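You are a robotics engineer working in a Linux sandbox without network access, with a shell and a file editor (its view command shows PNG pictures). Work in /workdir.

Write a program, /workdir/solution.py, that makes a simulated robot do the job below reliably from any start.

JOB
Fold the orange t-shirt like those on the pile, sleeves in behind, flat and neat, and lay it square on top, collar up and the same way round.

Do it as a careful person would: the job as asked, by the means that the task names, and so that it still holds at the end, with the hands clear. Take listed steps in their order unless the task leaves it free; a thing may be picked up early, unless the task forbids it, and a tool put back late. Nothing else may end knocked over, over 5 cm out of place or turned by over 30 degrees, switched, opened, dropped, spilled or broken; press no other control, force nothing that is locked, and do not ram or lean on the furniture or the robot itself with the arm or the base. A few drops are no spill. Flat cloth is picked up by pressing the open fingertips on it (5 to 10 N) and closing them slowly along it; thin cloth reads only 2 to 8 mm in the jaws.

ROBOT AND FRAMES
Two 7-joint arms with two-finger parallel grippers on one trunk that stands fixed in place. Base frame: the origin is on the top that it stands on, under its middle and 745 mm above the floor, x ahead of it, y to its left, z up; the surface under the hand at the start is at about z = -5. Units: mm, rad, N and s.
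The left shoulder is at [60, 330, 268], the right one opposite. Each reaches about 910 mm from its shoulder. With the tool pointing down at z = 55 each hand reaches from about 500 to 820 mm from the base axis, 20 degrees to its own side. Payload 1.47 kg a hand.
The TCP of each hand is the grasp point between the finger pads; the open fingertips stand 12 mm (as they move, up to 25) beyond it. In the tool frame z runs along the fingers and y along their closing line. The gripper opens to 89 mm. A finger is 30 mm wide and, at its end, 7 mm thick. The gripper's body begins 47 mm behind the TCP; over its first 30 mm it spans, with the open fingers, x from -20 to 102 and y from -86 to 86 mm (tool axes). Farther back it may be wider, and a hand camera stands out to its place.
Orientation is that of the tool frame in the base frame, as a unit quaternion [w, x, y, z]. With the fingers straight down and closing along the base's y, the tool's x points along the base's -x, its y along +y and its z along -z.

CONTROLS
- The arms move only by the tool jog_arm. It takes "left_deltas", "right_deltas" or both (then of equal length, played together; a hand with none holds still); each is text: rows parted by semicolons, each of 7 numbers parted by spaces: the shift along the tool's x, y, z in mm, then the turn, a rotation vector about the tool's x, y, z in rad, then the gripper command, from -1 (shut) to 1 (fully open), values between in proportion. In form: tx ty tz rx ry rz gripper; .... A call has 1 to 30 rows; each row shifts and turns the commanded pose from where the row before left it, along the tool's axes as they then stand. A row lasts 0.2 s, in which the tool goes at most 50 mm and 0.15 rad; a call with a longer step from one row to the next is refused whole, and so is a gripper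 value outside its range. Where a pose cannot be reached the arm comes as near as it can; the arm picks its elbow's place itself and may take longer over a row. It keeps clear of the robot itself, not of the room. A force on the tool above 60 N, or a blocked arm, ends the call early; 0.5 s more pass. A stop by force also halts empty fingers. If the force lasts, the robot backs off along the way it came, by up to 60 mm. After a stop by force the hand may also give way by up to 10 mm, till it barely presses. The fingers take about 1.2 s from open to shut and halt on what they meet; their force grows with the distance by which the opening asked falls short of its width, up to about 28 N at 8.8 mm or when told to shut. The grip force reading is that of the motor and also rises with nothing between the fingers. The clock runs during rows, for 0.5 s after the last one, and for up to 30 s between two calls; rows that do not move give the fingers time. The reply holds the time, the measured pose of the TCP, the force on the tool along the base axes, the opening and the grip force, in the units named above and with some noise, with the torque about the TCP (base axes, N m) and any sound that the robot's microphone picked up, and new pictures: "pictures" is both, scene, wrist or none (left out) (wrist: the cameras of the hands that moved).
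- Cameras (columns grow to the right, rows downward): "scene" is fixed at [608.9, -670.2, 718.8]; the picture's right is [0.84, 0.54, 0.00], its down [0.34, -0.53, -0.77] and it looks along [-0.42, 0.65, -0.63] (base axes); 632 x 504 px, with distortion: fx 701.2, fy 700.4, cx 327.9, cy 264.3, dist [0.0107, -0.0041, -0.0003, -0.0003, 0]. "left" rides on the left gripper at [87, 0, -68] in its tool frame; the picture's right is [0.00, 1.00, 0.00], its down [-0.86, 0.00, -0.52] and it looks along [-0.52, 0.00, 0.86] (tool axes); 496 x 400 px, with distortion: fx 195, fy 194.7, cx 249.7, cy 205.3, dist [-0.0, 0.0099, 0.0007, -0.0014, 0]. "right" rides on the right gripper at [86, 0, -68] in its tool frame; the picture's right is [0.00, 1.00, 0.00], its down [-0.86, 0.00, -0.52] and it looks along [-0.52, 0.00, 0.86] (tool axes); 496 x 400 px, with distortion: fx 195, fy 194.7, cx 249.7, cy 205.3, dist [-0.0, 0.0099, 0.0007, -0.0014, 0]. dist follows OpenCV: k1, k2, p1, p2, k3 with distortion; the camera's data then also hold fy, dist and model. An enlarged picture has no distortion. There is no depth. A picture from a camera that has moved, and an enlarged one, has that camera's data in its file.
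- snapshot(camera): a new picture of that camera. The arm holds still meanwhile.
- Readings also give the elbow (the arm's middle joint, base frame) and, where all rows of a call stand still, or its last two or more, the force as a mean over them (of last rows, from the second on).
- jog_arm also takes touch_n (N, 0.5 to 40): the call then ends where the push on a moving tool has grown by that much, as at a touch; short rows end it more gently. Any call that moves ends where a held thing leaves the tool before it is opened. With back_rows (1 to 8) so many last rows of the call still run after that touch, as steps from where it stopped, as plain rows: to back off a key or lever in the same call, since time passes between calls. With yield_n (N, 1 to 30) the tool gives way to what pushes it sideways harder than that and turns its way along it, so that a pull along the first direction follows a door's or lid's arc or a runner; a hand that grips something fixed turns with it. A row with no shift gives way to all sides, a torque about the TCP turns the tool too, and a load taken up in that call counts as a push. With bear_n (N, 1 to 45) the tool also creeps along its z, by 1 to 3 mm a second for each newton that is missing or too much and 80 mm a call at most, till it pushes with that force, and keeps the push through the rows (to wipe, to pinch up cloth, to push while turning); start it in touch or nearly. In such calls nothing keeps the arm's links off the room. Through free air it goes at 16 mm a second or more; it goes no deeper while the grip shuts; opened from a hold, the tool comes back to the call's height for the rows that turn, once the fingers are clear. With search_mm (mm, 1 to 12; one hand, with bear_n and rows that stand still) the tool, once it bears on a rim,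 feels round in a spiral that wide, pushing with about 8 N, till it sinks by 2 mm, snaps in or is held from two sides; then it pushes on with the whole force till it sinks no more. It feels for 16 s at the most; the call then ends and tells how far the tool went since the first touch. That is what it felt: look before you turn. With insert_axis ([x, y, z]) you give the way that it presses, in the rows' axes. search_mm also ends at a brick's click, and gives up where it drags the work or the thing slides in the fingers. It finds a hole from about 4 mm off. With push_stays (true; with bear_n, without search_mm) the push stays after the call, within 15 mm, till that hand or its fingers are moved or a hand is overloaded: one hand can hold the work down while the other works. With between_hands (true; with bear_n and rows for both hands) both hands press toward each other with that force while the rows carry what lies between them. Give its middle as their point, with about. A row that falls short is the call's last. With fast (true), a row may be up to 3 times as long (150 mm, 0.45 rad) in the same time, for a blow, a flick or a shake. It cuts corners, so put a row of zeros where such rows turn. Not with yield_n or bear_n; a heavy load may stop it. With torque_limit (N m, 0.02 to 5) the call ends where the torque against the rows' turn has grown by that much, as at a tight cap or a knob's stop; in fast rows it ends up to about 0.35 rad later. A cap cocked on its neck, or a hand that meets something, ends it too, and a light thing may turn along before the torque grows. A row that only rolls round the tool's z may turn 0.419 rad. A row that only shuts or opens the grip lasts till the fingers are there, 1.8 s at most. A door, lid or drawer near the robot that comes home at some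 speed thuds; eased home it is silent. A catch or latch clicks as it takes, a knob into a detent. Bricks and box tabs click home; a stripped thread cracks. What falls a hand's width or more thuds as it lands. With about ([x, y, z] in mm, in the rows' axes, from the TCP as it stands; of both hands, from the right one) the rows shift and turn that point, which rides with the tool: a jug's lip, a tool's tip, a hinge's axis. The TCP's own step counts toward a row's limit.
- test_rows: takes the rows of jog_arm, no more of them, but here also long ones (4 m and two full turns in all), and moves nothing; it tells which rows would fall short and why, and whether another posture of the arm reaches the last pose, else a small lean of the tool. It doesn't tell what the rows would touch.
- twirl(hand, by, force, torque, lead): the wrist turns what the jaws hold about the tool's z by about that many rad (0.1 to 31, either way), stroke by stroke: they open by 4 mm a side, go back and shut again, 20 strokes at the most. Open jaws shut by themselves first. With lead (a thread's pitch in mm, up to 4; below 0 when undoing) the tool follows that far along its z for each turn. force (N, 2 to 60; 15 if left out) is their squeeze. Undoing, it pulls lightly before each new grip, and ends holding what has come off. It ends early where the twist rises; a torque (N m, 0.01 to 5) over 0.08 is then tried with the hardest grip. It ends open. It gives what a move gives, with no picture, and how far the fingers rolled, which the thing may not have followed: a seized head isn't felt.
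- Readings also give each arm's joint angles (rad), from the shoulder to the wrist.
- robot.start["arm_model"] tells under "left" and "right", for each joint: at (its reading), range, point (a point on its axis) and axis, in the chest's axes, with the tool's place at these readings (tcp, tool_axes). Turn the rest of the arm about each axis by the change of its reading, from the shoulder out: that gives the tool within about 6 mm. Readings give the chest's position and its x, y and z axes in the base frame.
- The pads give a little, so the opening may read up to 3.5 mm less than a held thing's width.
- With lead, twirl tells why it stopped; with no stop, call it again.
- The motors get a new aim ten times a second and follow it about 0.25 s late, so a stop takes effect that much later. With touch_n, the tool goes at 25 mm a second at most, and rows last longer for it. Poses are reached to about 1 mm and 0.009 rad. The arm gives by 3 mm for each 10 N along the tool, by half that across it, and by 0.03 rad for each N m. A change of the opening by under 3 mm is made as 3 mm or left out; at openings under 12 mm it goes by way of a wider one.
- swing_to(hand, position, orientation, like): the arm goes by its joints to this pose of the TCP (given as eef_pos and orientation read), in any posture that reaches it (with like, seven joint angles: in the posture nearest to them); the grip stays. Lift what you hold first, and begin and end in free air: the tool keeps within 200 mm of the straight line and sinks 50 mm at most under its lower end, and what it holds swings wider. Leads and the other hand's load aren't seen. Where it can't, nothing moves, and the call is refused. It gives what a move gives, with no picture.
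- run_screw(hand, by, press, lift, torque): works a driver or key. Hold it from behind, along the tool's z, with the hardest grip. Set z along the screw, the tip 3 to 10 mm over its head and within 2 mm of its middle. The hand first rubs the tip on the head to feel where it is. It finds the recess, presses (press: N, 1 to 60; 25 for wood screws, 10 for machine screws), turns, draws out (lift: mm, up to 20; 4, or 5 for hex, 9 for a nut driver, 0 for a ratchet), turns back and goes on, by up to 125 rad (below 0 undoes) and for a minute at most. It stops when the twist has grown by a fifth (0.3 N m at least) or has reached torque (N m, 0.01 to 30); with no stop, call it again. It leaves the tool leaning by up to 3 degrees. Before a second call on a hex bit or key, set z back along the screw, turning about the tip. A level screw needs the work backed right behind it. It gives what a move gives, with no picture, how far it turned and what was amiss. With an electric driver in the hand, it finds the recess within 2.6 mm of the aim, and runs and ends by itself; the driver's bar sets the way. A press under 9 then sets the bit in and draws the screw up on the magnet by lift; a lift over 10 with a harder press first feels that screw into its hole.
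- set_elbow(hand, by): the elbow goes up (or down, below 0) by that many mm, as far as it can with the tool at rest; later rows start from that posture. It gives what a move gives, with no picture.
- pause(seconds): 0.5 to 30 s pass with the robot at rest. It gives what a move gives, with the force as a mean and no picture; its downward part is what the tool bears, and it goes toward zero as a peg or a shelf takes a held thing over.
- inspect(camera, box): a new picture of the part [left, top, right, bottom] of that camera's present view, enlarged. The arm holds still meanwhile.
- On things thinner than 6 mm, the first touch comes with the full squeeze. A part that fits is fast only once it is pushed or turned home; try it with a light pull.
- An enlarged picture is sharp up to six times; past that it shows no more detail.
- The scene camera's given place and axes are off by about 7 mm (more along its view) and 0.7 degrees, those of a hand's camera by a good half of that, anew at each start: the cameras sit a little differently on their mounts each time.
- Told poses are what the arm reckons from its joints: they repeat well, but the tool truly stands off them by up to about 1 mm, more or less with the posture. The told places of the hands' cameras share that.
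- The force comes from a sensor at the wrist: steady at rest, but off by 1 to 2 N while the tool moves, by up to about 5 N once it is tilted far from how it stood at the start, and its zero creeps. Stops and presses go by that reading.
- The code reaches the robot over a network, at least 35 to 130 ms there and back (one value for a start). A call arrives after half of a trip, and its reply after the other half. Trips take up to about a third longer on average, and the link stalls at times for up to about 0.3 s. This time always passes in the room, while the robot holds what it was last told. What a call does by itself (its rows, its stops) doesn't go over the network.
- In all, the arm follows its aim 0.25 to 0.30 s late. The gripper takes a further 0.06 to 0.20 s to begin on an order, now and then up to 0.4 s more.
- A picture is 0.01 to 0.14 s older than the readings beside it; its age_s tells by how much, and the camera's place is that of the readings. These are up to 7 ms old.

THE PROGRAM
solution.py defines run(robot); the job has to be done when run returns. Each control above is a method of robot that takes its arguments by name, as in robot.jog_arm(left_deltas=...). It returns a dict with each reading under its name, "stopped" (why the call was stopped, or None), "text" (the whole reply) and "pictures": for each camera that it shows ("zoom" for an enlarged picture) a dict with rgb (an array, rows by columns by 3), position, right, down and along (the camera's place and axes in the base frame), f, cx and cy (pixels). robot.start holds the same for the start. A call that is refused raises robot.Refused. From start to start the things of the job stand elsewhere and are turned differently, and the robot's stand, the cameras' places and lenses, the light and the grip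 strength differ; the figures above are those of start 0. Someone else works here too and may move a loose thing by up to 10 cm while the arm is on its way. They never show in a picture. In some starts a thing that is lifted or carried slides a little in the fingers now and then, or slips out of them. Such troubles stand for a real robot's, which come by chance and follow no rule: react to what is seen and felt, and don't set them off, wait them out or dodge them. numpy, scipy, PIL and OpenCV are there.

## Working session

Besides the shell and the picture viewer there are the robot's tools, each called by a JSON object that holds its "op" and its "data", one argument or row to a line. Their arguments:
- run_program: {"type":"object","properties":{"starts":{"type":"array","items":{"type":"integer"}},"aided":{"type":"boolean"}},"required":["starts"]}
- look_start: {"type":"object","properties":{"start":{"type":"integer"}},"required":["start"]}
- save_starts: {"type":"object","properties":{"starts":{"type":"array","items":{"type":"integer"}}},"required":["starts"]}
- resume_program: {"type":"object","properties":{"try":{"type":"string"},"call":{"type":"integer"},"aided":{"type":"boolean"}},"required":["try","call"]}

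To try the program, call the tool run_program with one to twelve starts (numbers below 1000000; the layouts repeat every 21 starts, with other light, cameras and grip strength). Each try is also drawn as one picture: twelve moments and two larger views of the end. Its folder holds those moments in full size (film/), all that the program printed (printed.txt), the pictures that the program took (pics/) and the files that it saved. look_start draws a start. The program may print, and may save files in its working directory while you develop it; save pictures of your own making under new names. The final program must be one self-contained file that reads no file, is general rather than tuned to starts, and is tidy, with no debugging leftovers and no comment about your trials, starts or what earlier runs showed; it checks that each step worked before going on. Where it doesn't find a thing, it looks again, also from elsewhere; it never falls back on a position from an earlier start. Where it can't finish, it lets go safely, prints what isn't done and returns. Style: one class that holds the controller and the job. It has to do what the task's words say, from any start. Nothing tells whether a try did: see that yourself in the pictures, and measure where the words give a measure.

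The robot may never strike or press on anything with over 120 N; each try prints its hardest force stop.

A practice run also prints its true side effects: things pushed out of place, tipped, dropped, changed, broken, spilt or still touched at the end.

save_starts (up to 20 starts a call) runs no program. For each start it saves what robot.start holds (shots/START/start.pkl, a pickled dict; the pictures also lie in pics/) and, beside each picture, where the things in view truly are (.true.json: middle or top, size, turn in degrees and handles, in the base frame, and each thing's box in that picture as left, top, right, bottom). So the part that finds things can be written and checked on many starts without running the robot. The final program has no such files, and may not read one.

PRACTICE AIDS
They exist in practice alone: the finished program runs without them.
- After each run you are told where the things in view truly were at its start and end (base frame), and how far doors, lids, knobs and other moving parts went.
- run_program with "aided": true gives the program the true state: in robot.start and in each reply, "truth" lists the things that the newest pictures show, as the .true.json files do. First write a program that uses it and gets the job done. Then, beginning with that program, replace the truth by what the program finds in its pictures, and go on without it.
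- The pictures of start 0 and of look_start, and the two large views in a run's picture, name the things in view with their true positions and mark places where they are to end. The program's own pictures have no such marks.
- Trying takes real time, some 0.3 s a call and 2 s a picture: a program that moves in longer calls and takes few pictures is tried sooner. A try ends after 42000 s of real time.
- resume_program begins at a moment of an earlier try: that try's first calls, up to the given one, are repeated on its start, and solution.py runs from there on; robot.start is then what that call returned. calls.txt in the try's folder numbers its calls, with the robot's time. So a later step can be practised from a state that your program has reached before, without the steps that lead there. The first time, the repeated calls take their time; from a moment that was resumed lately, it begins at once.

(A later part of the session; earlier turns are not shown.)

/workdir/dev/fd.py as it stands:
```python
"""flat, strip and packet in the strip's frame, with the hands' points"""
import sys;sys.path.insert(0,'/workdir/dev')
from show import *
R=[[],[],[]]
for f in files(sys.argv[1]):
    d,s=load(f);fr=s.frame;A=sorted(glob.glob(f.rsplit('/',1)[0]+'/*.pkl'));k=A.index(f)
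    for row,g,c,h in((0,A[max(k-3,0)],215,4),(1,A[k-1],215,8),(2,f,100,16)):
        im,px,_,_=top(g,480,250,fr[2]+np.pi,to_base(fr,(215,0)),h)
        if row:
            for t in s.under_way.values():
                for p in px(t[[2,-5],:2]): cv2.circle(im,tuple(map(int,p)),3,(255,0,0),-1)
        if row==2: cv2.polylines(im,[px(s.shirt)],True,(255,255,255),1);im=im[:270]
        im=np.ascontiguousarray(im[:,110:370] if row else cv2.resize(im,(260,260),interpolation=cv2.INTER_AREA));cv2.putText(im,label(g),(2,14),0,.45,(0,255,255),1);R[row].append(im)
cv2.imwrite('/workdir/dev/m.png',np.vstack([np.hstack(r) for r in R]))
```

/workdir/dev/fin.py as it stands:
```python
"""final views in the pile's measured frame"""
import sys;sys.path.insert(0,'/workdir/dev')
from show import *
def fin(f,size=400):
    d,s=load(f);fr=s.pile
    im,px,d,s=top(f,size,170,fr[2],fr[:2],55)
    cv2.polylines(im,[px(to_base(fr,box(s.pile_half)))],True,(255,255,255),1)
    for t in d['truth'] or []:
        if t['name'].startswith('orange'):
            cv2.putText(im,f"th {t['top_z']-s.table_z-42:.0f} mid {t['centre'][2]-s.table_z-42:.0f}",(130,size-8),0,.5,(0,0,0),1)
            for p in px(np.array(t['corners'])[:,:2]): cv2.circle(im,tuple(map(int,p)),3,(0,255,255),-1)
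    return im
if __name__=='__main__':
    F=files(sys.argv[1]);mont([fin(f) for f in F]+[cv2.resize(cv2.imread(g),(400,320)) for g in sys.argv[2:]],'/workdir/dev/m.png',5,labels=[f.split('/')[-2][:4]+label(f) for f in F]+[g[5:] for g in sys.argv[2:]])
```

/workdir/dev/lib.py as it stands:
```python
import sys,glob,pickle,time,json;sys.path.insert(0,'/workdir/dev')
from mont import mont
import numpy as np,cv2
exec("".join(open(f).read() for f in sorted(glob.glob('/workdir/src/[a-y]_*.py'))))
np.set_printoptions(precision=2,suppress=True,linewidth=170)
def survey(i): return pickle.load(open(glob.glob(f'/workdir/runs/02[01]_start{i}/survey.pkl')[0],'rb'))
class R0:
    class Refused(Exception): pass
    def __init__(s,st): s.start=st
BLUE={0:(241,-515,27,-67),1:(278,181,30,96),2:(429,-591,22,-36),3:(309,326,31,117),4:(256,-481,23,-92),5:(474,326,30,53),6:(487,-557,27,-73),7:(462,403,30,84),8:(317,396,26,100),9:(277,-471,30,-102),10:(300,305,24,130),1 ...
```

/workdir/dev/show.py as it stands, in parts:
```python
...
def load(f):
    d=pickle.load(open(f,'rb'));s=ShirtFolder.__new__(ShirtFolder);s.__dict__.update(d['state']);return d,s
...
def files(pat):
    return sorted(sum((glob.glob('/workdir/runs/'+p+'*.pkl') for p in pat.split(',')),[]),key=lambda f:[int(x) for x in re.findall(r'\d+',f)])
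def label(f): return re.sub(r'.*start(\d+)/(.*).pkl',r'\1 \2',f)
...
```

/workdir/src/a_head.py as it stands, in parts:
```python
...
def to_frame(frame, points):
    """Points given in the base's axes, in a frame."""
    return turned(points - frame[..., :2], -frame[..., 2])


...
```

```bash
cd /workdir && for d in runs/068*; do echo "== $d"; grep -E "TROUBLE|LIES|SITE|LANDING|FAILED" $d/log.txt | cut -c1-130; done | head -230
```

```text
== runs/068_start189
#18 [66s t=None] LANDING [0, 0]
#18 [179s t=None] SITE folding_site cost=105 [459.86 135.51   4.32] 114s
#21 [270s t=None] SITE staging_site cost=9 [255.8  -45.15   0.29] 66s
#21 [276s t=None] SITE trail_out cost=1 [ 420.   -180.      1.77] 6s
#42 [1113s t=None] SITE folding_site cost=99 [449.31 148.35   4.4 ] 24s
#54 [1449s t=None] LIES 0 True miss=7 sur=9 up=False [449.45 142.46   4.39]
#64 [1613s t=None] LIES 1 True miss=9 sur=10 up=False [450.14 139.54   4.33]
#75 [1750s t=None] LIES 2 True miss=6 sur=7 up=False [451.97 139.52   4.32]
#87 [1964s t=None] LIES 3 True miss=15 sur=12 up=True [456.2  158.14   4.33]
#90 [1971s t=None] LANDING [12, 0]
#101 [2341s t=None] LIES 3 True miss=19 sur=10 up=True [ 333.28 -470.22    3.54]
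#111 [2614s t=None] LIES 3 True miss=21 sur=16 up=True [ 337.27 -463.13    3.6 ]
#121 [2911s t=None] LIES 3 True miss=17 sur=21 up=True [ 336.92 -473.81    3.57]
#131 [3146s t=None] LIES 3 True miss=31 sur=22 up=True [ 326.89 -455.67    3.67]
#141 [3325s t=None] LIES 3 False miss=41 sur=33 up=True [ 313.23 -443.38    3.8 ]
#141 [3325s t=None] TROUBLE fold_and_stack: the folded shirt came undone
== runs/068_start190
#20 [69s t=None] LANDING [0, 0]
#20 [183s t=None] SITE folding_site cost=217 [ 370.15 -392.87    1.72] 115s
#24 [278s t=None] SITE staging_site cost=85 [ 508.84 -194.47    3.25] 71s
#24 [291s t=None] SITE trail_out cost=17 [467.58  49.93   4.27] 13s
#47 [1267s t=None] SITE folding_site cost=209 [ 381.67 -376.7     1.82] 57s
#60 [1701s t=None] LIES 0 True miss=27 sur=8 up=False [ 371.87 -390.57    1.83]
#70 [1840s t=None] LIES 1 True miss=15 sur=4 up=False [ 375.15 -391.36    1.81]
#81 [1983s t=None] LIES 2 True miss=19 sur=9 up=False [ 378.71 -392.66    1.85]
#94 [2147s t=None] LIES 3 True miss=15 sur=21 up=True [ 387.75 -407.94    1.88]
#97 [2153s t=None] LANDING [0, 0]
#105 [2351s t=None] LIES 3 True miss=13 sur=22 up=True [ 376.35 -345.88    7.77]
#115 [2672s t=None] LIES 3 True miss=16 sur=25 up=True [190.54 178.79   6.4 ]
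#126 [2935s t=None] LIES 3 True miss=11 sur=26 up=True [195.28 177.17   6.4 ]
#137 [3147s t=None] LIES 3 False miss=12 sur=29 up=True [196.27 173.72   6.43]
#137 [3147s t=None] TROUBLE fold_and_stack: the folded shirt came undone
== runs/068_start191
#18 [163s t=None] LANDING [12, 60]
#18 [269s t=None] SITE folding_site cost=143 [ 639.31 -274.24    2.91] 106s
#20 [314s t=None] SITE staging_site cost=23 [ 276.73 -218.99    0.74] 14s
#20 [315s t=None] SITE trail_out cost=3 [ 600.   -210.      2.36] 1s
#42 [1171s t=None] SITE folding_site cost=148 [ 616.28 -231.07    2.83] 25s
#54 [1418s t=None] LIES 0 True miss=7 sur=7 up=False [ 615.26 -229.6     2.8 ]
#66 [1583s t=None] LIES 1 True miss=11 sur=9 up=False [ 618.42 -225.24    2.81]
#78 [1723s t=None] LIES 2 True miss=11 sur=10 up=False [ 618.52 -225.14    2.86]
#120 [1757s t=308.2] TROUBLE fold_once: there is no free way for the arms
#131 [1772s t=None] LIES 3 False miss=4 sur=115 up=False [ 497.17 -187.82    2.87]
#131 [1772s t=None] LIES 2 True miss=12 sur=7 up=False [ 618.29 -224.79    2.86]
#174 [1807s t=363.8] TROUBLE fold_once: there is no free way for the arms
#185 [1822s t=None] LIES 3 False miss=3 sur=114 up=False [ 497.21 -188.77    2.86]
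#185 [1822s t=None] LIES 2 True miss=12 sur=8 up=False [ 617.61 -224.66    2.86]
#196 [2011s t=None] LIES 3 True miss=14 sur=14 up=True [ 633.81 -237.97    2.79]
#198 [2030s t=None] LANDING [12, 45]
#209 [2409s t=None] LIES 3 False miss=55 sur=16 up=True [ 512.18 -511.86    3.92]
#209 [2409s t=None] TROUBLE fold_and_stack: the folded shirt came undone
== runs/068_start192
#16 [51s t=None] LANDING [0, 0]
#16 [115s t=None] SITE folding_site cost=237 [340.53 176.75   4.53] 63s
#18 [216s t=None] SITE staging_site cost=84 [ 1.4408e+02 -2.8510e+01 -6.0000e-02] 83s
#18 [271s t=None] SITE trail_out cost=15 [ 352.94 -294.87    1.61] 56s
#39 [1278s t=None] SITE folding_site cost=282 [ 343.71 -391.87    1.79] 69s
#51 [1753s t=None] LIES 0 False miss=36 sur=6 up=False [ 338.54 -388.01    1.8 ]
#51 [1768s t=None] SITE staging_site cost=198 [ 101.52 -212.22    0.79] 15s
#65 [2167s t=None] LIES 0 False miss=34 sur=14 up=True [ 114.56 -219.28    0.82]
#65 [2194s t=None] SITE folding_site cost=284 [321.07 126.7    4.62] 27s
#77 [2666s t=None] LIES 0 False miss=50 sur=3 up=False [334.48 140.11   4.65]
#77 [2685s t=None] SITE staging_site cost=142 [ 316.39 -247.76    1.6 ] 19s
#91 [3071s t=None] LIES 0 False miss=34 sur=7 up=True [ 332.55 -269.3     1.68]
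#91 [3101s t=None] SITE folding_site cost=219 [308.63 147.34   4.59] 30s
#104 [3338s t=None] LIES 0 False miss=36 sur=3 up=False [323.46 154.94   4.56]
#104 [3361s t=None] SITE staging_site cost=116 [ 310.4  -245.03    1.63] 24s
#117 [3603s t=None] LIES 0 False miss=22 sur=10 up=True [ 319.63 -245.28    1.62]
#117 [3632s t=None] SITE folding_site cost=253 [276.   154.97   4.69] 29s
#130 [3822s t=None] LIES 0 True miss=18 sur=13 up=False [275.93 155.85   4.75]
#140 [3896s t=None] LIES 1 True miss=18 sur=12 up=False [287.09 154.74   4.75]
#154 [3988s t=None] LIES 2 True miss=14 sur=22 up=False [277.94 152.76   4.82]
#168 [4155s t=None] LIES 3 False miss=30 sur=32 up=True [269.07 174.31   4.85]
#168 [4155s t=None] LIES 2 False miss=122 sur=34 up=True [249.2  292.66   4.86]
#168 [4155s t=None] TROUBLE fold_and_stack: a fold did not come out neatly
== runs/068_start194
#16 [57s t=None] LANDING [0, 0]
#16 [147s t=None] SITE folding_site cost=455 [436.78 180.27   3.97] 90s
#18 [243s t=None] SITE staging_site cost=139 [ 243.5  -121.53    1.23] 81s
#18 [279s t=None] SITE trail_out cost=13 [560.25  46.83   3.06] 36s
#41 [1232s t=None] SITE folding_site cost=525 [452.97 182.4    3.97] 59s
#41 [1261s t=None] SITE staging_site cost=252 [ 200.8  -173.89    1.39] 29s
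#56 [1658s t=None] LIES 0 True miss=10 sur=24 up=False [450.31 170.62   3.97]
#71 [1910s t=None] LIES 1 False miss=22 sur=44 up=False [456.32 168.51   3.98]
#71 [1910s t=None] LIES 0 False miss=88 sur=6 up=False [458.41 166.3    3.98]
#71 [1910s t=None] TROUBLE fold_and_stack: a fold did not come out neatly
== runs/068_start195
#18 [93s t=None] LANDING [0, 30]
#18 [186s t=None] SITE folding_site cost=119 [ 562.08 -211.72    2.53] 94s
#20 [276s t=None] SITE staging_site cost=15 [ 297.55 -210.65    0.69] 67s
#20 [280s t=None] SITE trail_out cost=3 [ 600.   -180.      2.36] 3s
#42 [1254s t=None] SITE folding_site cost=118 [ 570.72 -231.57    2.51] 63s
#54 [1643s t=None] LIES 0 True miss=5 sur=8 up=False [ 566.12 -233.62    2.49]
#65 [1774s t=None] LIES 1 True miss=12 sur=8 up=False [ 570.03 -230.31    2.49]
#76 [1912s t=None] LIES 2 True miss=7 sur=8 up=False [ 569.21 -230.53    2.53]
#87 [2183s t=None] LIES 3 True miss=13 sur=9 up=True [ 585.18 -236.76    2.55]
#89 [2191s t=None] LANDING [0, 45]
#100 [2571s t=None] LIES 3 True miss=16 sur=9 up=True [ 572.84 -536.8     3.46]
#107 [2741s t=None] LIES 3 True miss=17 sur=13 up=True [ 575.68 -568.2     9.83]
#114 [2894s t=None] LIES 3 True miss=18 sur=12 up=True [ 583.62 -597.44   16.15]
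#122 [3052s t=None] LIES 3 True miss=19 sur=13 up=True [ 603.33 -597.41   22.17]
#129 [3176s t=None] LIES 3 True miss=22 sur=9 up=True [ 612.33 -632.2    28.52]
#129 [3176s t=None] TROUBLE fold_and_stack: the folded shirt does not come to lie square on the pile
== runs/068_start197
#17 [59s t=None] LANDING [0, 0]
#17 [159s t=None] SITE folding_site cost=122 [414.8  191.07   4.41] 100s
#19 [261s t=None] SITE staging_site cost=56 [391.49 -96.4    1.87] 86s
#19 [269s t=None] SITE trail_out cost=6 [530.31 150.63   3.59] 8s
#40 [1147s t=None] SITE folding_site cost=88 [417.88 143.76   4.36] 19s
#52 [1525s t=None] LIES 0 True miss=20 sur=12 up=False [424.1  140.47   4.3 ]
#62 [1717s t=None] LIES 1 True miss=10 sur=6 up=False [425.58 141.38   4.29]
#73 [1865s t=None] LIES 2 True miss=10 sur=8 up=False [419.33 143.62   4.34]
#85 [2041s t=None] LIES 3 True miss=14 sur=10 up=True [425.81 162.49   4.29]
#87 [2046s t=None] LANDING [0, 0]
#98 [2380s t=None] LIES 3 True miss=15 sur=15 up=True [230.26 377.05   6.47]
#108 [2619s t=None] LIES 3 False miss=16 sur=25 up=True [231.33 386.57   6.46]
#108 [2619s t=None] TROUBLE fold_and_stack: the folded shirt came undone
== runs/068_start199
#16 [57s t=None] LANDING [0, 0]
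#16 [160s t=None] SITE folding_site cost=204 [ 458.99 -331.49    1.88] 103s
#18 [263s t=None] SITE staging_site cost=33 [ 519.2  -118.24    3.68] 84s
#18 [270s t=None] SITE trail_out cost=2 [270.   90.    5.3] 7s
#40 [1282s t=None] SITE folding_site cost=188 [ 485.13 -287.85    2.04] 69s
#53 [1705s t=None] LIES 0 True miss=18 sur=9 up=False [ 479.94 -302.17    2.04]
#64 [1837s t=None] LIES 1 True miss=19 sur=3 up=False [ 480.36 -301.24    2.  ]
#75 [1987s t=None] LIES 2 True miss=11 sur=6 up=False [ 481.35 -299.      2.04]
#87 [2189s t=None] LIES 3 True miss=14 sur=10 up=True [ 487.99 -316.83    2.05]
#90 [2195s t=None] LANDING [0, 0]
#98 [2391s t=None] LIES 3 True miss=15 sur=11 up=True [ 451.87 -259.92    7.92]
#109 [2794s t=None] LIES 3 True miss=22 sur=20 up=True [236.9  234.91   7.03]
#116 [2969s t=None] LIES 3 False miss=20 sur=26 up=True [221.04 248.95  13.38]
#116 [2969s t=None] TROUBLE fold_and_stack: the folded shirt came undone
== runs/068_start201
#19 [66s t=None] LANDING [0, 0]
#19 [160s t=None] SITE folding_site cost=337 [ 362.88 -439.86    1.76] 94s
#22 [271s t=None] SITE staging_site cost=112 [ 487.69 -357.72    3.09] 88s
#22 [312s t=None] SITE trail_out cost=23 [149.57 -57.63   5.5 ] 41s
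#45 [1272s t=None] SITE folding_site cost=383 [ 367.55 -437.65    1.72] 62s
#58 [1629s t=None] LIES 0 False miss=33 sur=9 up=False [ 365.72 -433.02    1.69]
#58 [1648s t=None] SITE staging_site cost=468 [140.26 -87.85   5.59] 19s
#65 [1895s t=281.6] TROUBLE turn_over: stopped in row 4 (left hand): the held thing left the tool; the commanded pose is now the m
#72 [1961s t=None] SITE staging_site cost=98 [ 487.98 -395.54    3.09] 14s
#72 [1965s t=None] SITE trail_out cost=9 [385.37 -16.28   4.71] 4s
#114 [3412s t=None] SITE folding_site cost=412 [ 359.79 -444.49    1.74] 25s
#114 [3437s t=None] SITE staging_site cost=512 [ 369.81 -394.42    1.83] 25s
#130 [3858s t=None] LIES 0 False miss=48 sur=9 up=False [ 367.97 -477.53    1.73]
#130 [3881s t=None] SITE staging_site cost=495 [134.44 -85.67   5.58] 23s
#143 [4421s t=619.7] TROUBLE turn_over: stopped in row 4 (left hand): the held thing left the tool; the commanded pose is now the 
#150 [4471s t=None] FAILED Traceback (most recent call last):
== runs/068_start203
#16 [54s t=None] LANDING [0, 0]
#16 [133s t=None] SITE folding_site cost=331 [414.54 244.63   4.13] 79s
#19 [231s t=None] SITE staging_site cost=118 [ 267.91 -113.16    1.57] 79s
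#19 [286s t=None] SITE trail_out cost=25 [538.15 170.86   3.24] 55s
#42 [1215s t=None] SITE folding_site cost=318 [420.   240.     4.12] 27s
#55 [1584s t=None] LIES 0 True miss=15 sur=8 up=False [416.99 236.7    4.16]
#66 [1700s t=None] LIES 1 True miss=22 sur=17 up=False [427.13 231.45   4.13]
#79 [1841s t=None] LIES 2 True miss=18 sur=22 up=False [427.26 229.22   4.17]
#91 [2033s t=None] LIES 3 True miss=18 sur=19 up=True [433.14 249.54   4.23]
#93 [2036s t=None] LANDING [0, 0]
#104 [2330s t=None] LIES 3 True miss=14 sur=18 up=True [318.22 433.4    6.01]
#114 [2561s t=None] LIES 3 True miss=17 sur=13 up=True [317.18 443.     5.97]
#124 [2826s t=None] LIES 3 True miss=15 sur=11 up=True [319.44 435.85   5.98]
#134 [3084s t=None] LIES 3 True miss=16 sur=11 up=True [320.1  439.03   5.98]
== runs/068_start205
#18 [170s t=None] LANDING [12, 0]
#18 [277s t=None] SITE folding_site cost=179 [472.1  257.63   4.14] 107s
#21 [321s t=None] SITE staging_site cost=18 [ 2.4403e+02  1.3570e+01 -6.0000e-02] 15s
#21 [322s t=None] SITE trail_out cost=4 [ 390.   -270.      1.57] 1s
#44 [1231s t=None] SITE folding_site cost=164 [440.57 150.69   4.36] 68s
#56 [1649s t=None] LIES 0 True miss=7 sur=6 up=False [443.76 146.07   4.33]
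#67 [1772s t=None] LIES 1 True miss=6 sur=6 up=False [445.94 148.77   4.34]
#78 [1907s t=None] LIES 2 True miss=5 sur=10 up=False [446.59 147.68   4.35]
#90 [2125s t=None] LIES 3 True miss=14 sur=11 up=True [450.45 159.08   4.34]
#93 [2154s t=None] LANDING [12, 45]
#104 [2631s t=None] LIES 3 True miss=24 sur=15 up=True [ 161.71 -593.96    2.94]
#111 [2762s t=None] LIES 3 True miss=15 sur=8 up=True [ 146.25 -596.11    9.14]
== runs/068_start207
#18 [61s t=None] LANDING [0, 0]
#18 [164s t=None] SITE folding_site cost=252 [191.73 200.72   6.08] 103s
#20 [262s t=None] SITE staging_site cost=36 [617.19 208.81   2.86] 78s
#20 [270s t=None] SITE trail_out cost=5 [600.   210.     4.52] 8s
#42 [1107s t=None] SITE folding_site cost=269 [187.02 228.47   5.99] 22s
#54 [1365s t=None] LIES 0 True miss=8 sur=6 up=False [189.35 231.32   6.03]
#67 [1496s t=None] LIES 1 True miss=10 sur=7 up=False [187.08 229.93   6.02]
#83 [1751s t=None] LIES 2 True miss=10 sur=8 up=False [186.1  229.78   6.05]
#94 [1944s t=None] LIES 3 True miss=12 sur=18 up=True [171.37 236.78   6.07]
#96 [1948s t=None] LANDING [0, 0]
#108 [2302s t=None] LIES 3 False miss=20 sur=31 up=True [271.   -99.28   3.01]
#108 [2302s t=None] TROUBLE fold_and_stack: the folded shirt came undone
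```

```bash
cd /workdir && cat dev/show.py; ls runs/068_start189; python3 - <<'E'
import glob
for d in sorted(glob.glob('/workdir/runs/068*')):
    print(d[-3:],[f.split('/')[-1][:-4] for f in sorted(glob.glob(d+'/*stack*.pkl'))])
E
```

```text
"""python3 dev/show.py 'glob' cols size : top-down views of saved looks"""
import sys;sys.path.insert(0,'/workdir/dev')
from lib import *
import re
def load(f):
    d=pickle.load(open(f,'rb'));s=ShirtFolder.__new__(ShirtFolder);s.__dict__.update(d['state']);return d,s
def top(f,size=380,half=None,ang=0,centre=None,height=None):
    d,s=load(f);pl=d['places'];c=(pl.min(0)+pl.max(0))/2 if centre is None else centre
    half=half or np.abs(pl-c).max()+40
    ax=np.linspace(half,-half,size);P=c+turned(mesh(ax,ax),ang)
    cam=camera_of(d['pic'],s.mount[d['hand']])
    px=pixels_of(d['pic'],(at_height(P,s.table_z+(d['height'] if height is None else height))-cam[0])@cam[1].T).astype(np.float32)
    im=cv2.remap(np.ascontiguousarray(d['pic']['rgb'][...,::-1]),px,None,cv2.INTER_LINEAR)
    def topx(p): return ((half-turned(np.asarray(p,float)-c,-ang))[:,::-1]*(size-1)/2/half).round().astype(np.int32)
    cv2.line(im,(5,size-5),(5+int(100*size/2/half),size-5),(255,0,0),2)
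    return im,topx,d,s
def files(pat):
    return sorted(sum((glob.glob('/workdir/runs/'+p+'*.pkl') for p in pat.split(',')),[]),key=lambda f:[int(x) for x in re.findall(r'\d+',f)])
def label(f): return re.sub(r'.*start(\d+)/(.*).pkl',r'\1 \2',f)
if __name__=='__main__':
    F=files(sys.argv[1]);size=int(sys.argv[3]);half=float(sys.argv[4]) if len(sys.argv)>4 else None
    mont([top(f,size,half)[0] for f in F],'/workdir/dev/m.png',int(sys.argv[2]),labels=[label(f) for f in F])
01_see_pile.pkl
02_spread.pkl
03_trail_out.pkl
04_free_hem.pkl
05_turn_over.pkl
06_fold.pkl
07_fold.pkl
08_fold.pkl
09_see_pile.pkl
10_stack.pkl
11_stack.pkl
12_stack.pkl
13_stack.pkl
14_stack.pkl
calls.txt
film
film.png
log.txt
pics
printed.txt
solution.py
189 ['10_stack', '11_stack', '12_stack', '13_stack', '14_stack']
190 ['10_stack', '11_stack', '12_stack', '13_stack']
191 ['16_stack']
192 []
194 []
195 ['10_stack', '11_stack', '12_stack', '13_stack', '14_stack']
197 ['10_stack', '11_stack']
199 ['10_stack', '11_stack', '12_stack']
201 []
203 ['11_stack', '12_stack', '13_stack', '14_stack']
205 ['10_stack', '11_stack']
207 ['10_stack']
```

```bash
cd /workdir && python3 dev/fin.py '068_start189/10,068_start190/11,068_start191/16,068_start195/10,068_start197/10,068_start199/11,068_start203/11,068_start205/10,068_start205/11,068_start207/10,068_start189/09,068_start203/14'
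```

```text
(no output)
```

View /workdir/dev/m.png

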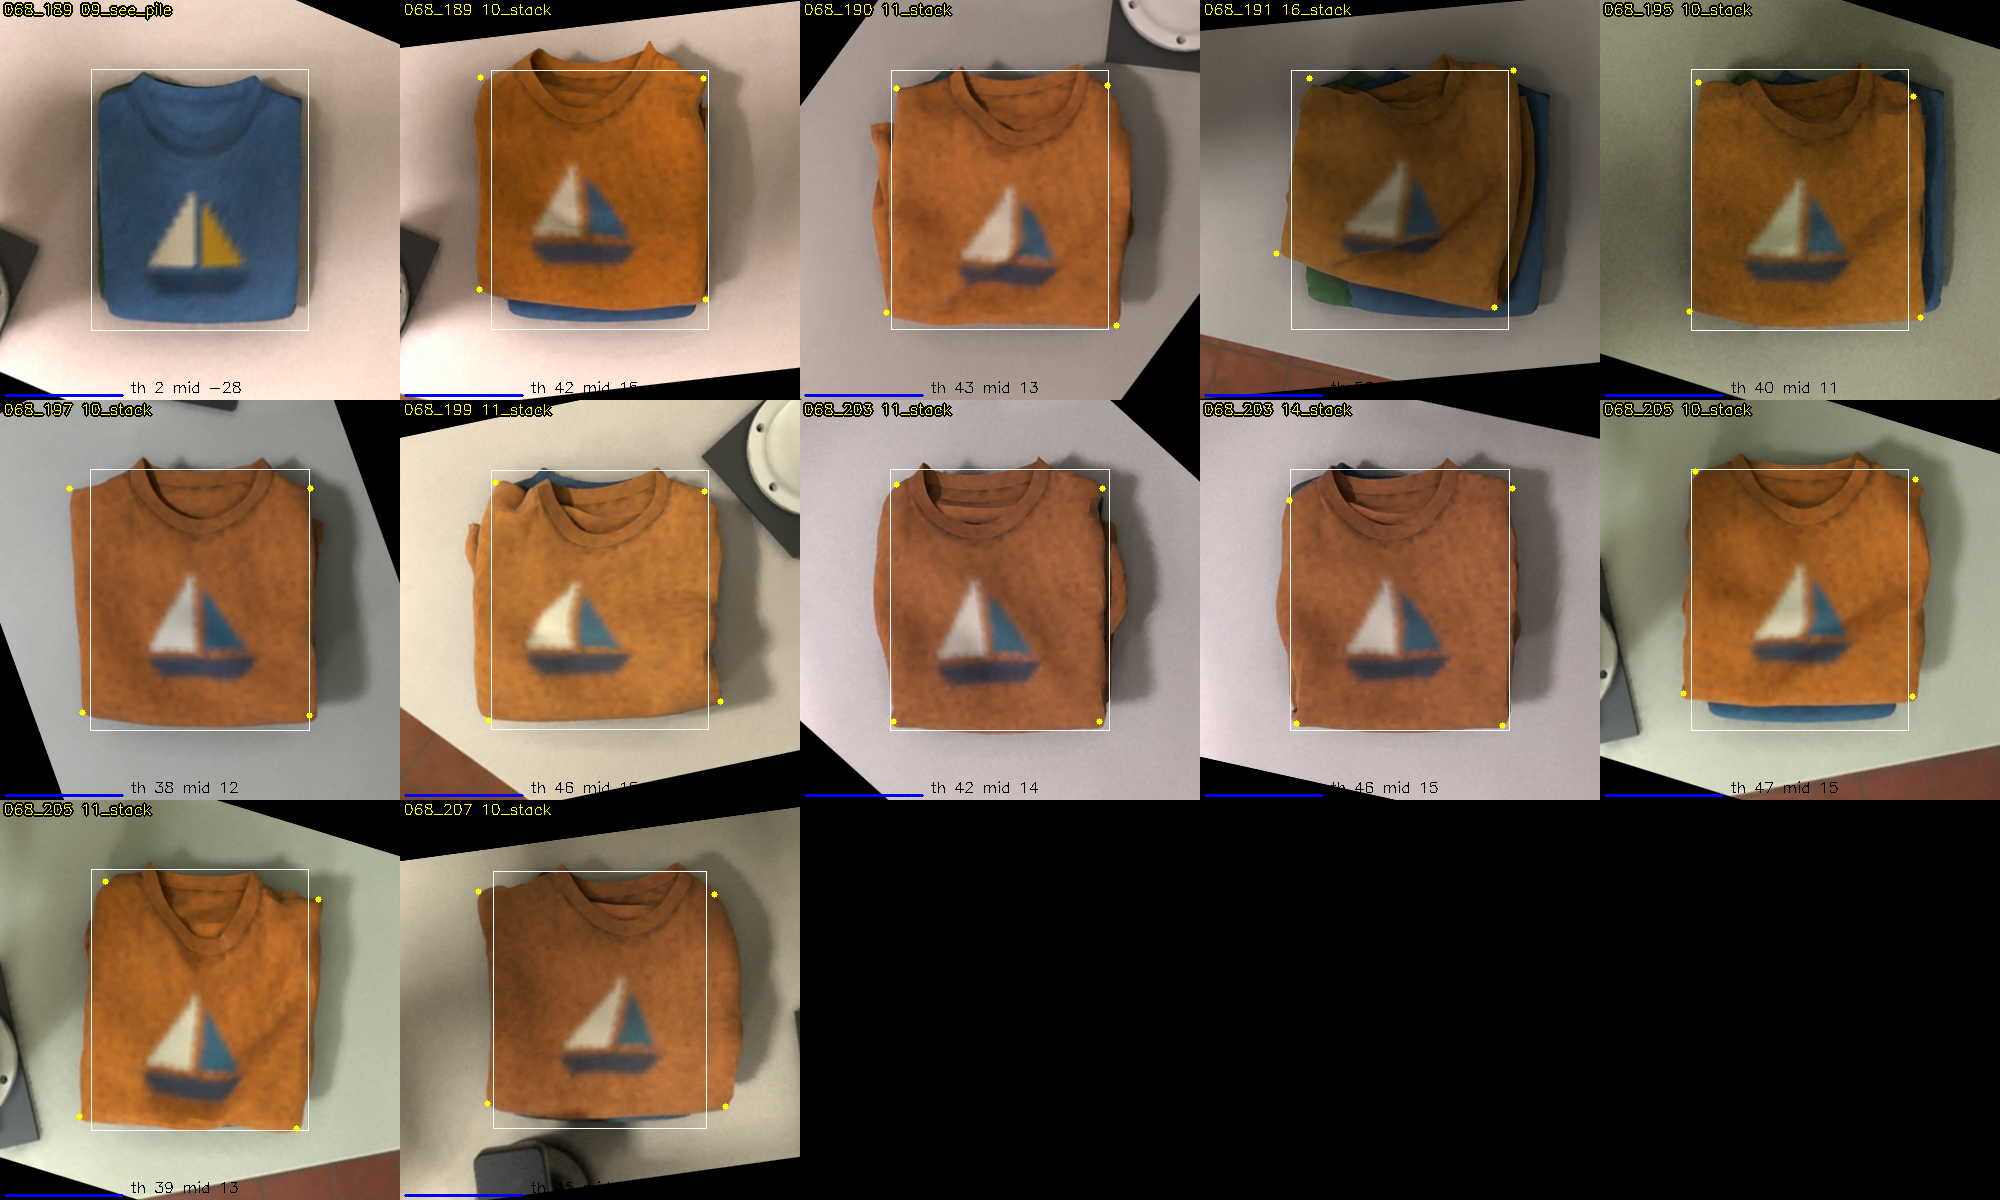

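```bash
cd /workdir && ls runs/068_start194 runs/068_start203 runs/068_start192 runs/068_start201 | grep pkl | tr '\n' ' '; python3 dev/show.py '068_start194/0[56],068_start203/0[5-9],068_start192/05,068_start201/0[56],068_start190/0[5-8],068_start197/05' 5 400 300
```

```text
01_see_pile.pkl 02_spread.pkl 03_trail_out.pkl 04_free_hem.pkl 05_turn_over.pkl 06_turn_over.pkl 07_turn_over.pkl 08_turn_over.pkl 09_turn_over.pkl 10_turn_over.pkl 11_turn_over.pkl 12_fold.pkl 13_fold.pkl 14_fold.pkl 15_fold.pkl 01_see_pile.pkl 02_spread.pkl 03_trail_out.pkl 04_free_hem.pkl 05_turn_over.pkl 06_turn_over.pkl 07_fold.pkl 08_fold.pkl 01_see_pile.pkl 02_spread.pkl 03_trail_out.pkl 04_free_hem.pkl 05_turn_over.pkl 06_spread.pkl 07_trail_out.pkl 08_free_hem.pkl 09_free_hem.pkl 10_free_hem.pkl 11_turn_over.pkl 12_spread.pkl 01_see_pile.pkl 02_spread.pkl 03_trail_out.pkl 04_free_hem.pkl 05_turn_over.pkl 06_fold.pkl 07_fold.pkl 08_fold.pkl 09_fold.pkl 10_see_pile.pkl 11_stack.pkl 12_stack.pkl 13_stack.pkl 14_stack.pkl 
```

View /workdir/dev/m.png

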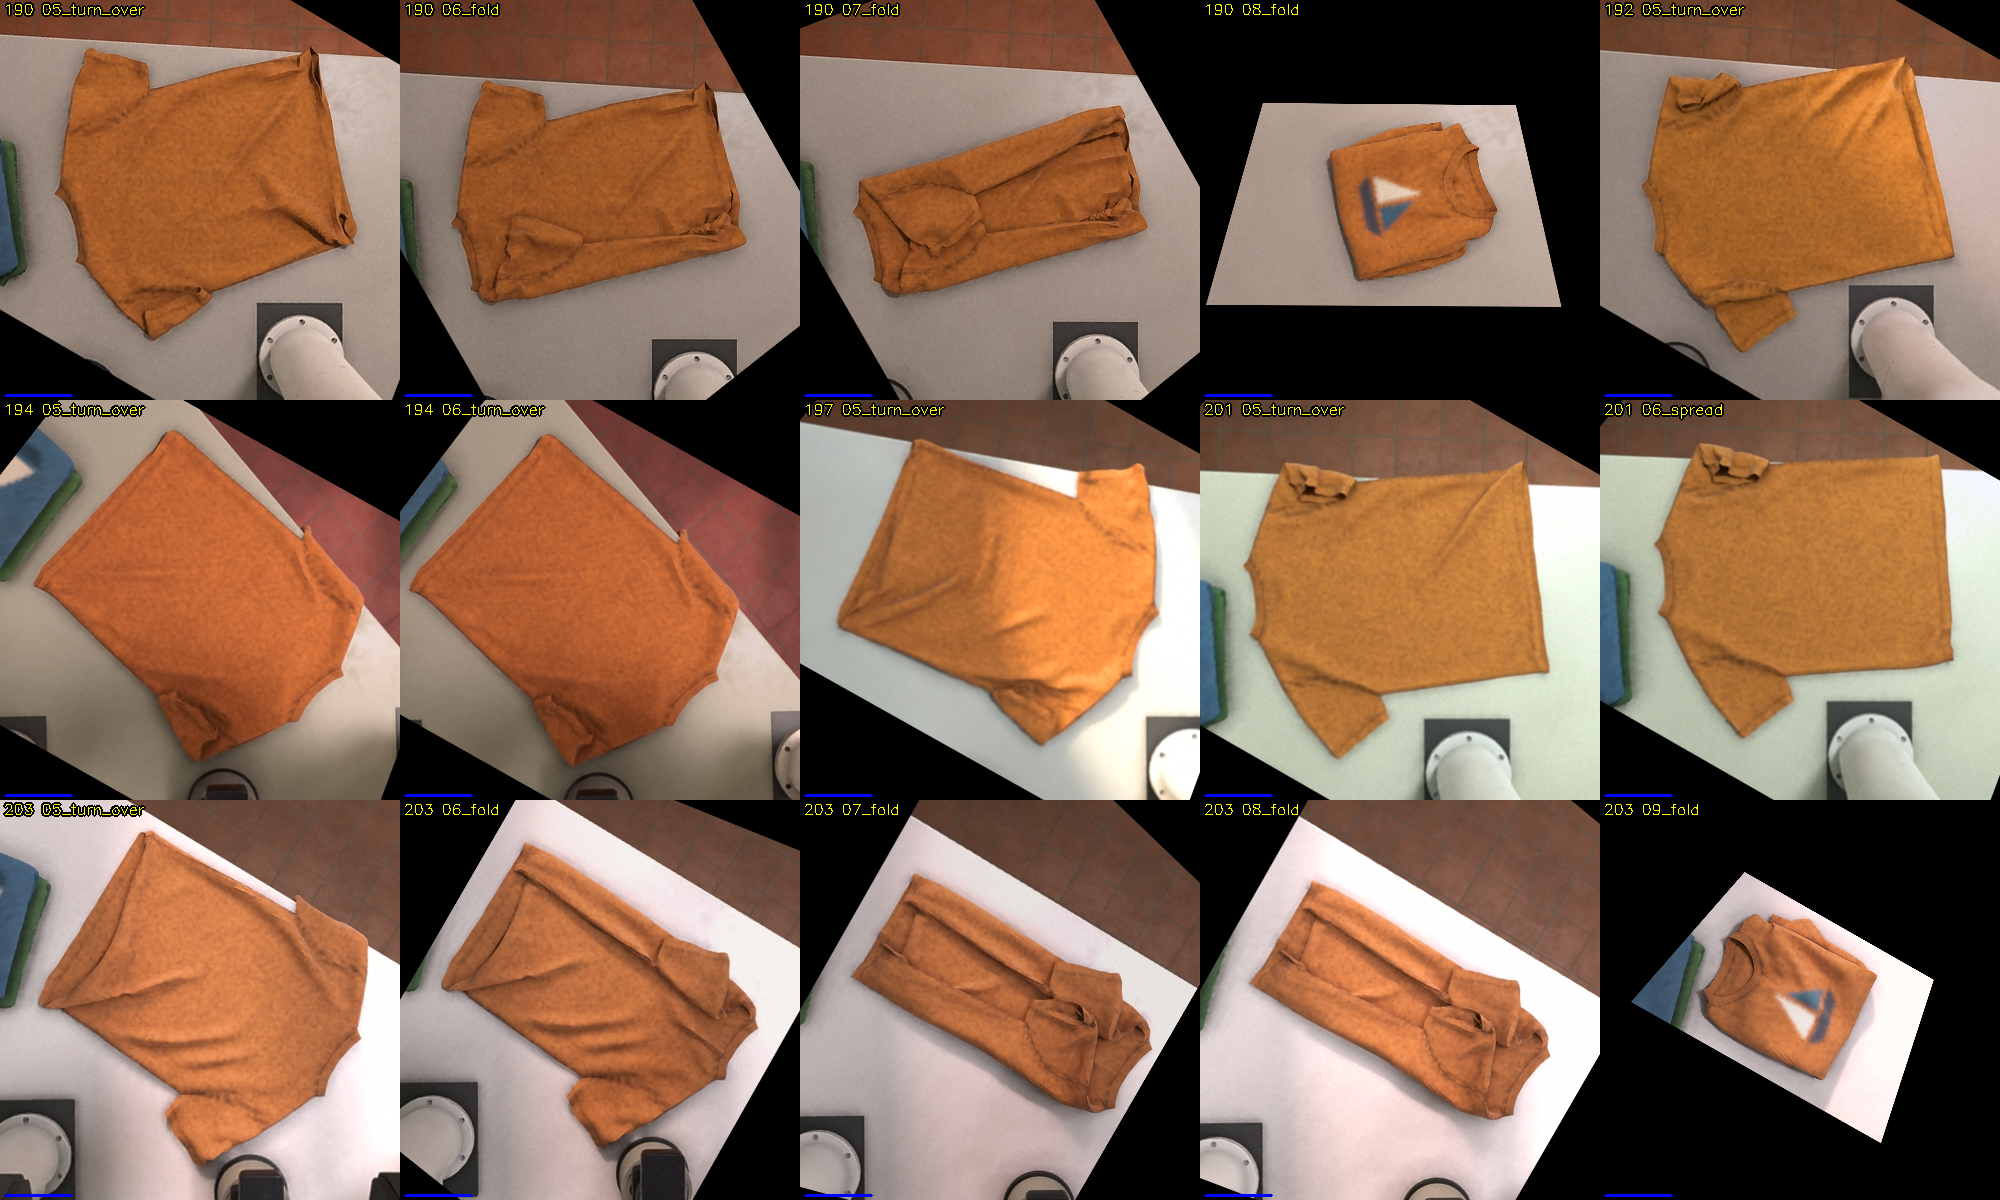

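```bash
cd /workdir && cat > dev/strip.py <<'E'
import sys;sys.path.insert(0,'/workdir/dev')
from show import *
for f in files(sys.argv[1]):
    d,s=load(f);o=to_frame(s.frame,s.shirt)
    xs=(20,60,110,160,220,280,330,380) if np.ptp(o[:,0])>330 else (0,30,60,90,120,150,180)
    out=[]
    for x in xs:
        y=o[np.abs(o[:,0]-x)<6,1];out.append(f"{y.min():4.0f}:{y.max():3.0f}={np.ptp(y):3.0f}")
    print(label(f).ljust(16),' '.join(out),f"x {o[:,0].min():.0f}..{o[:,0].max():.0f}")
E
python3 dev/strip.py '068_start189/08,068_start190/08,068_start191/14,068_start195/08,068_start197/08,068_start199/08,068_start203/09,068_start205/08,068_start207/08'; python3 dev/strip.py '068*/[01][0-9]_see_pile' 2>&1 | grep -v 01_see; python3 dev/strip.py '068*/09_see_pile,068*/1*_see_pile';python3 dev/fd.py '068_start189/08,068_start190/08,068_start195/08,068_start197/08,068_start199/08,068_start205/08,068_start207/08'
```

```text
189 08_fold       -90: 92=183  -92: 94=186  -94: 96=190  -96: 96=192  -96: 95=191  -93: 93=187  -95: 94=189  -97: 92=189 x -7..438
190 08_fold       -96: 96=192 -100: 97=197  -97: 96=193  -95: 95=190  -94: 94=188  -91: 94=186  -93: 95=188  -94: 89=183 x 0..431
191 14_fold       -82: 82=164  -87: 85=173  -91: 89=180  -93: 93=185  -94: 94=188  -92: 94=186  -93: 94=187  -92: 93=185 x -8..436
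195 08_fold       -89: 89=178  -92: 92=184  -94: 93=188  -95: 95=190  -95: 96=191  -94: 96=191  -96: 97=193  -94: 95=189 x -8..436
197 08_fold       -91: 92=183  -94: 93=187  -97: 95=192  -98: 95=193  -97: 96=193  -95: 95=190  -96: 94=190  -97: 93=191 x -5..433
199 08_fold       -84: 91=175  -89: 92=181  -94: 93=187  -96: 94=190  -96: 94=190  -94: 94=188  -95: 97=191  -95: 96=191 x -1..434
203 09_fold       -92: 90=182  -94: 92=186  -94: 93=186  -91: 91=182  -87: 91=177  -90: 96=186  -93:113=206  -92: 83=175 x -2..437
205 08_fold       -92: 92=184  -95: 95=191  -97: 98=195  -98: 98=196  -98: 96=194  -96: 95=192  -94: 98=192  -94: 97=191 x -10..436
207 08_fold       -85: 85=170  -89: 90=179  -94: 92=185  -97: 95=192  -99: 98=196  -97: 98=195  -97: 99=196  -99: 95=193 x -5..435
Traceback (most recent call last):
  File "/workdir/dev/strip.py", line 4, in <module>
    d,s=load(f);o=to_frame(s.frame,s.shirt)
                  ~~~~~~~~^^^^^^^^^^^^^^^^^
  File "<string>", line 107, in to_frame
TypeError: 'NoneType' object is not subscriptable
189 09_see_pile   -96: 94=190  -94: 94=188  -93: 94=187  -95: 95=190  -97: 96=193  -98: 96=194  -99: 96=195 x -33..200
190 09_see_pile   -81: 92=173  -93:107=200  -98:114=212 -101:116=216 -100:114=214  -96:111=207  -95:107=202 x -28..202
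191 15_see_pile   -95: 86=181  -94: 97=191  -94:101=195  -96:105=200  -96:106=203  -97:106=203  -99:102=201 x -32..200
195 09_see_pile   -94: 93=187  -94: 95=189  -96: 95=191  -97: 96=193  -98: 97=195 -101: 97=198 -102: 99=201 x -29..199
197 09_see_pile   -98: 93=191  -97:102=199  -97:103=200  -98:102=200  -99:100=199 -101: 99=199 -102: 97=199 x -29..200
199 09_see_pile   -89: 95=184 -102: 96=197 -100: 98=199 -102: 98=199 -102: 97=199 -103: 97=200 -103: 98=201 x -30..199
203 10_see_pile   -89: 82=171  -95: 97=192  -96:112=209  -96:105=202  -96: 97=192  -94: 95=189  -92: 89=181 x -28..200
205 09_see_pile   -96: 96=191  -96: 97=193  -98:100=198  -99:102=200  -99:102=200  -99:100=199 -101:100=201 x -31..198
207 09_see_pile   -98: 97=195  -98: 98=196 -100:101=202 -103:102=204 -106:100=206 -110: 98=209 -111: 96=208 x -29..201
```

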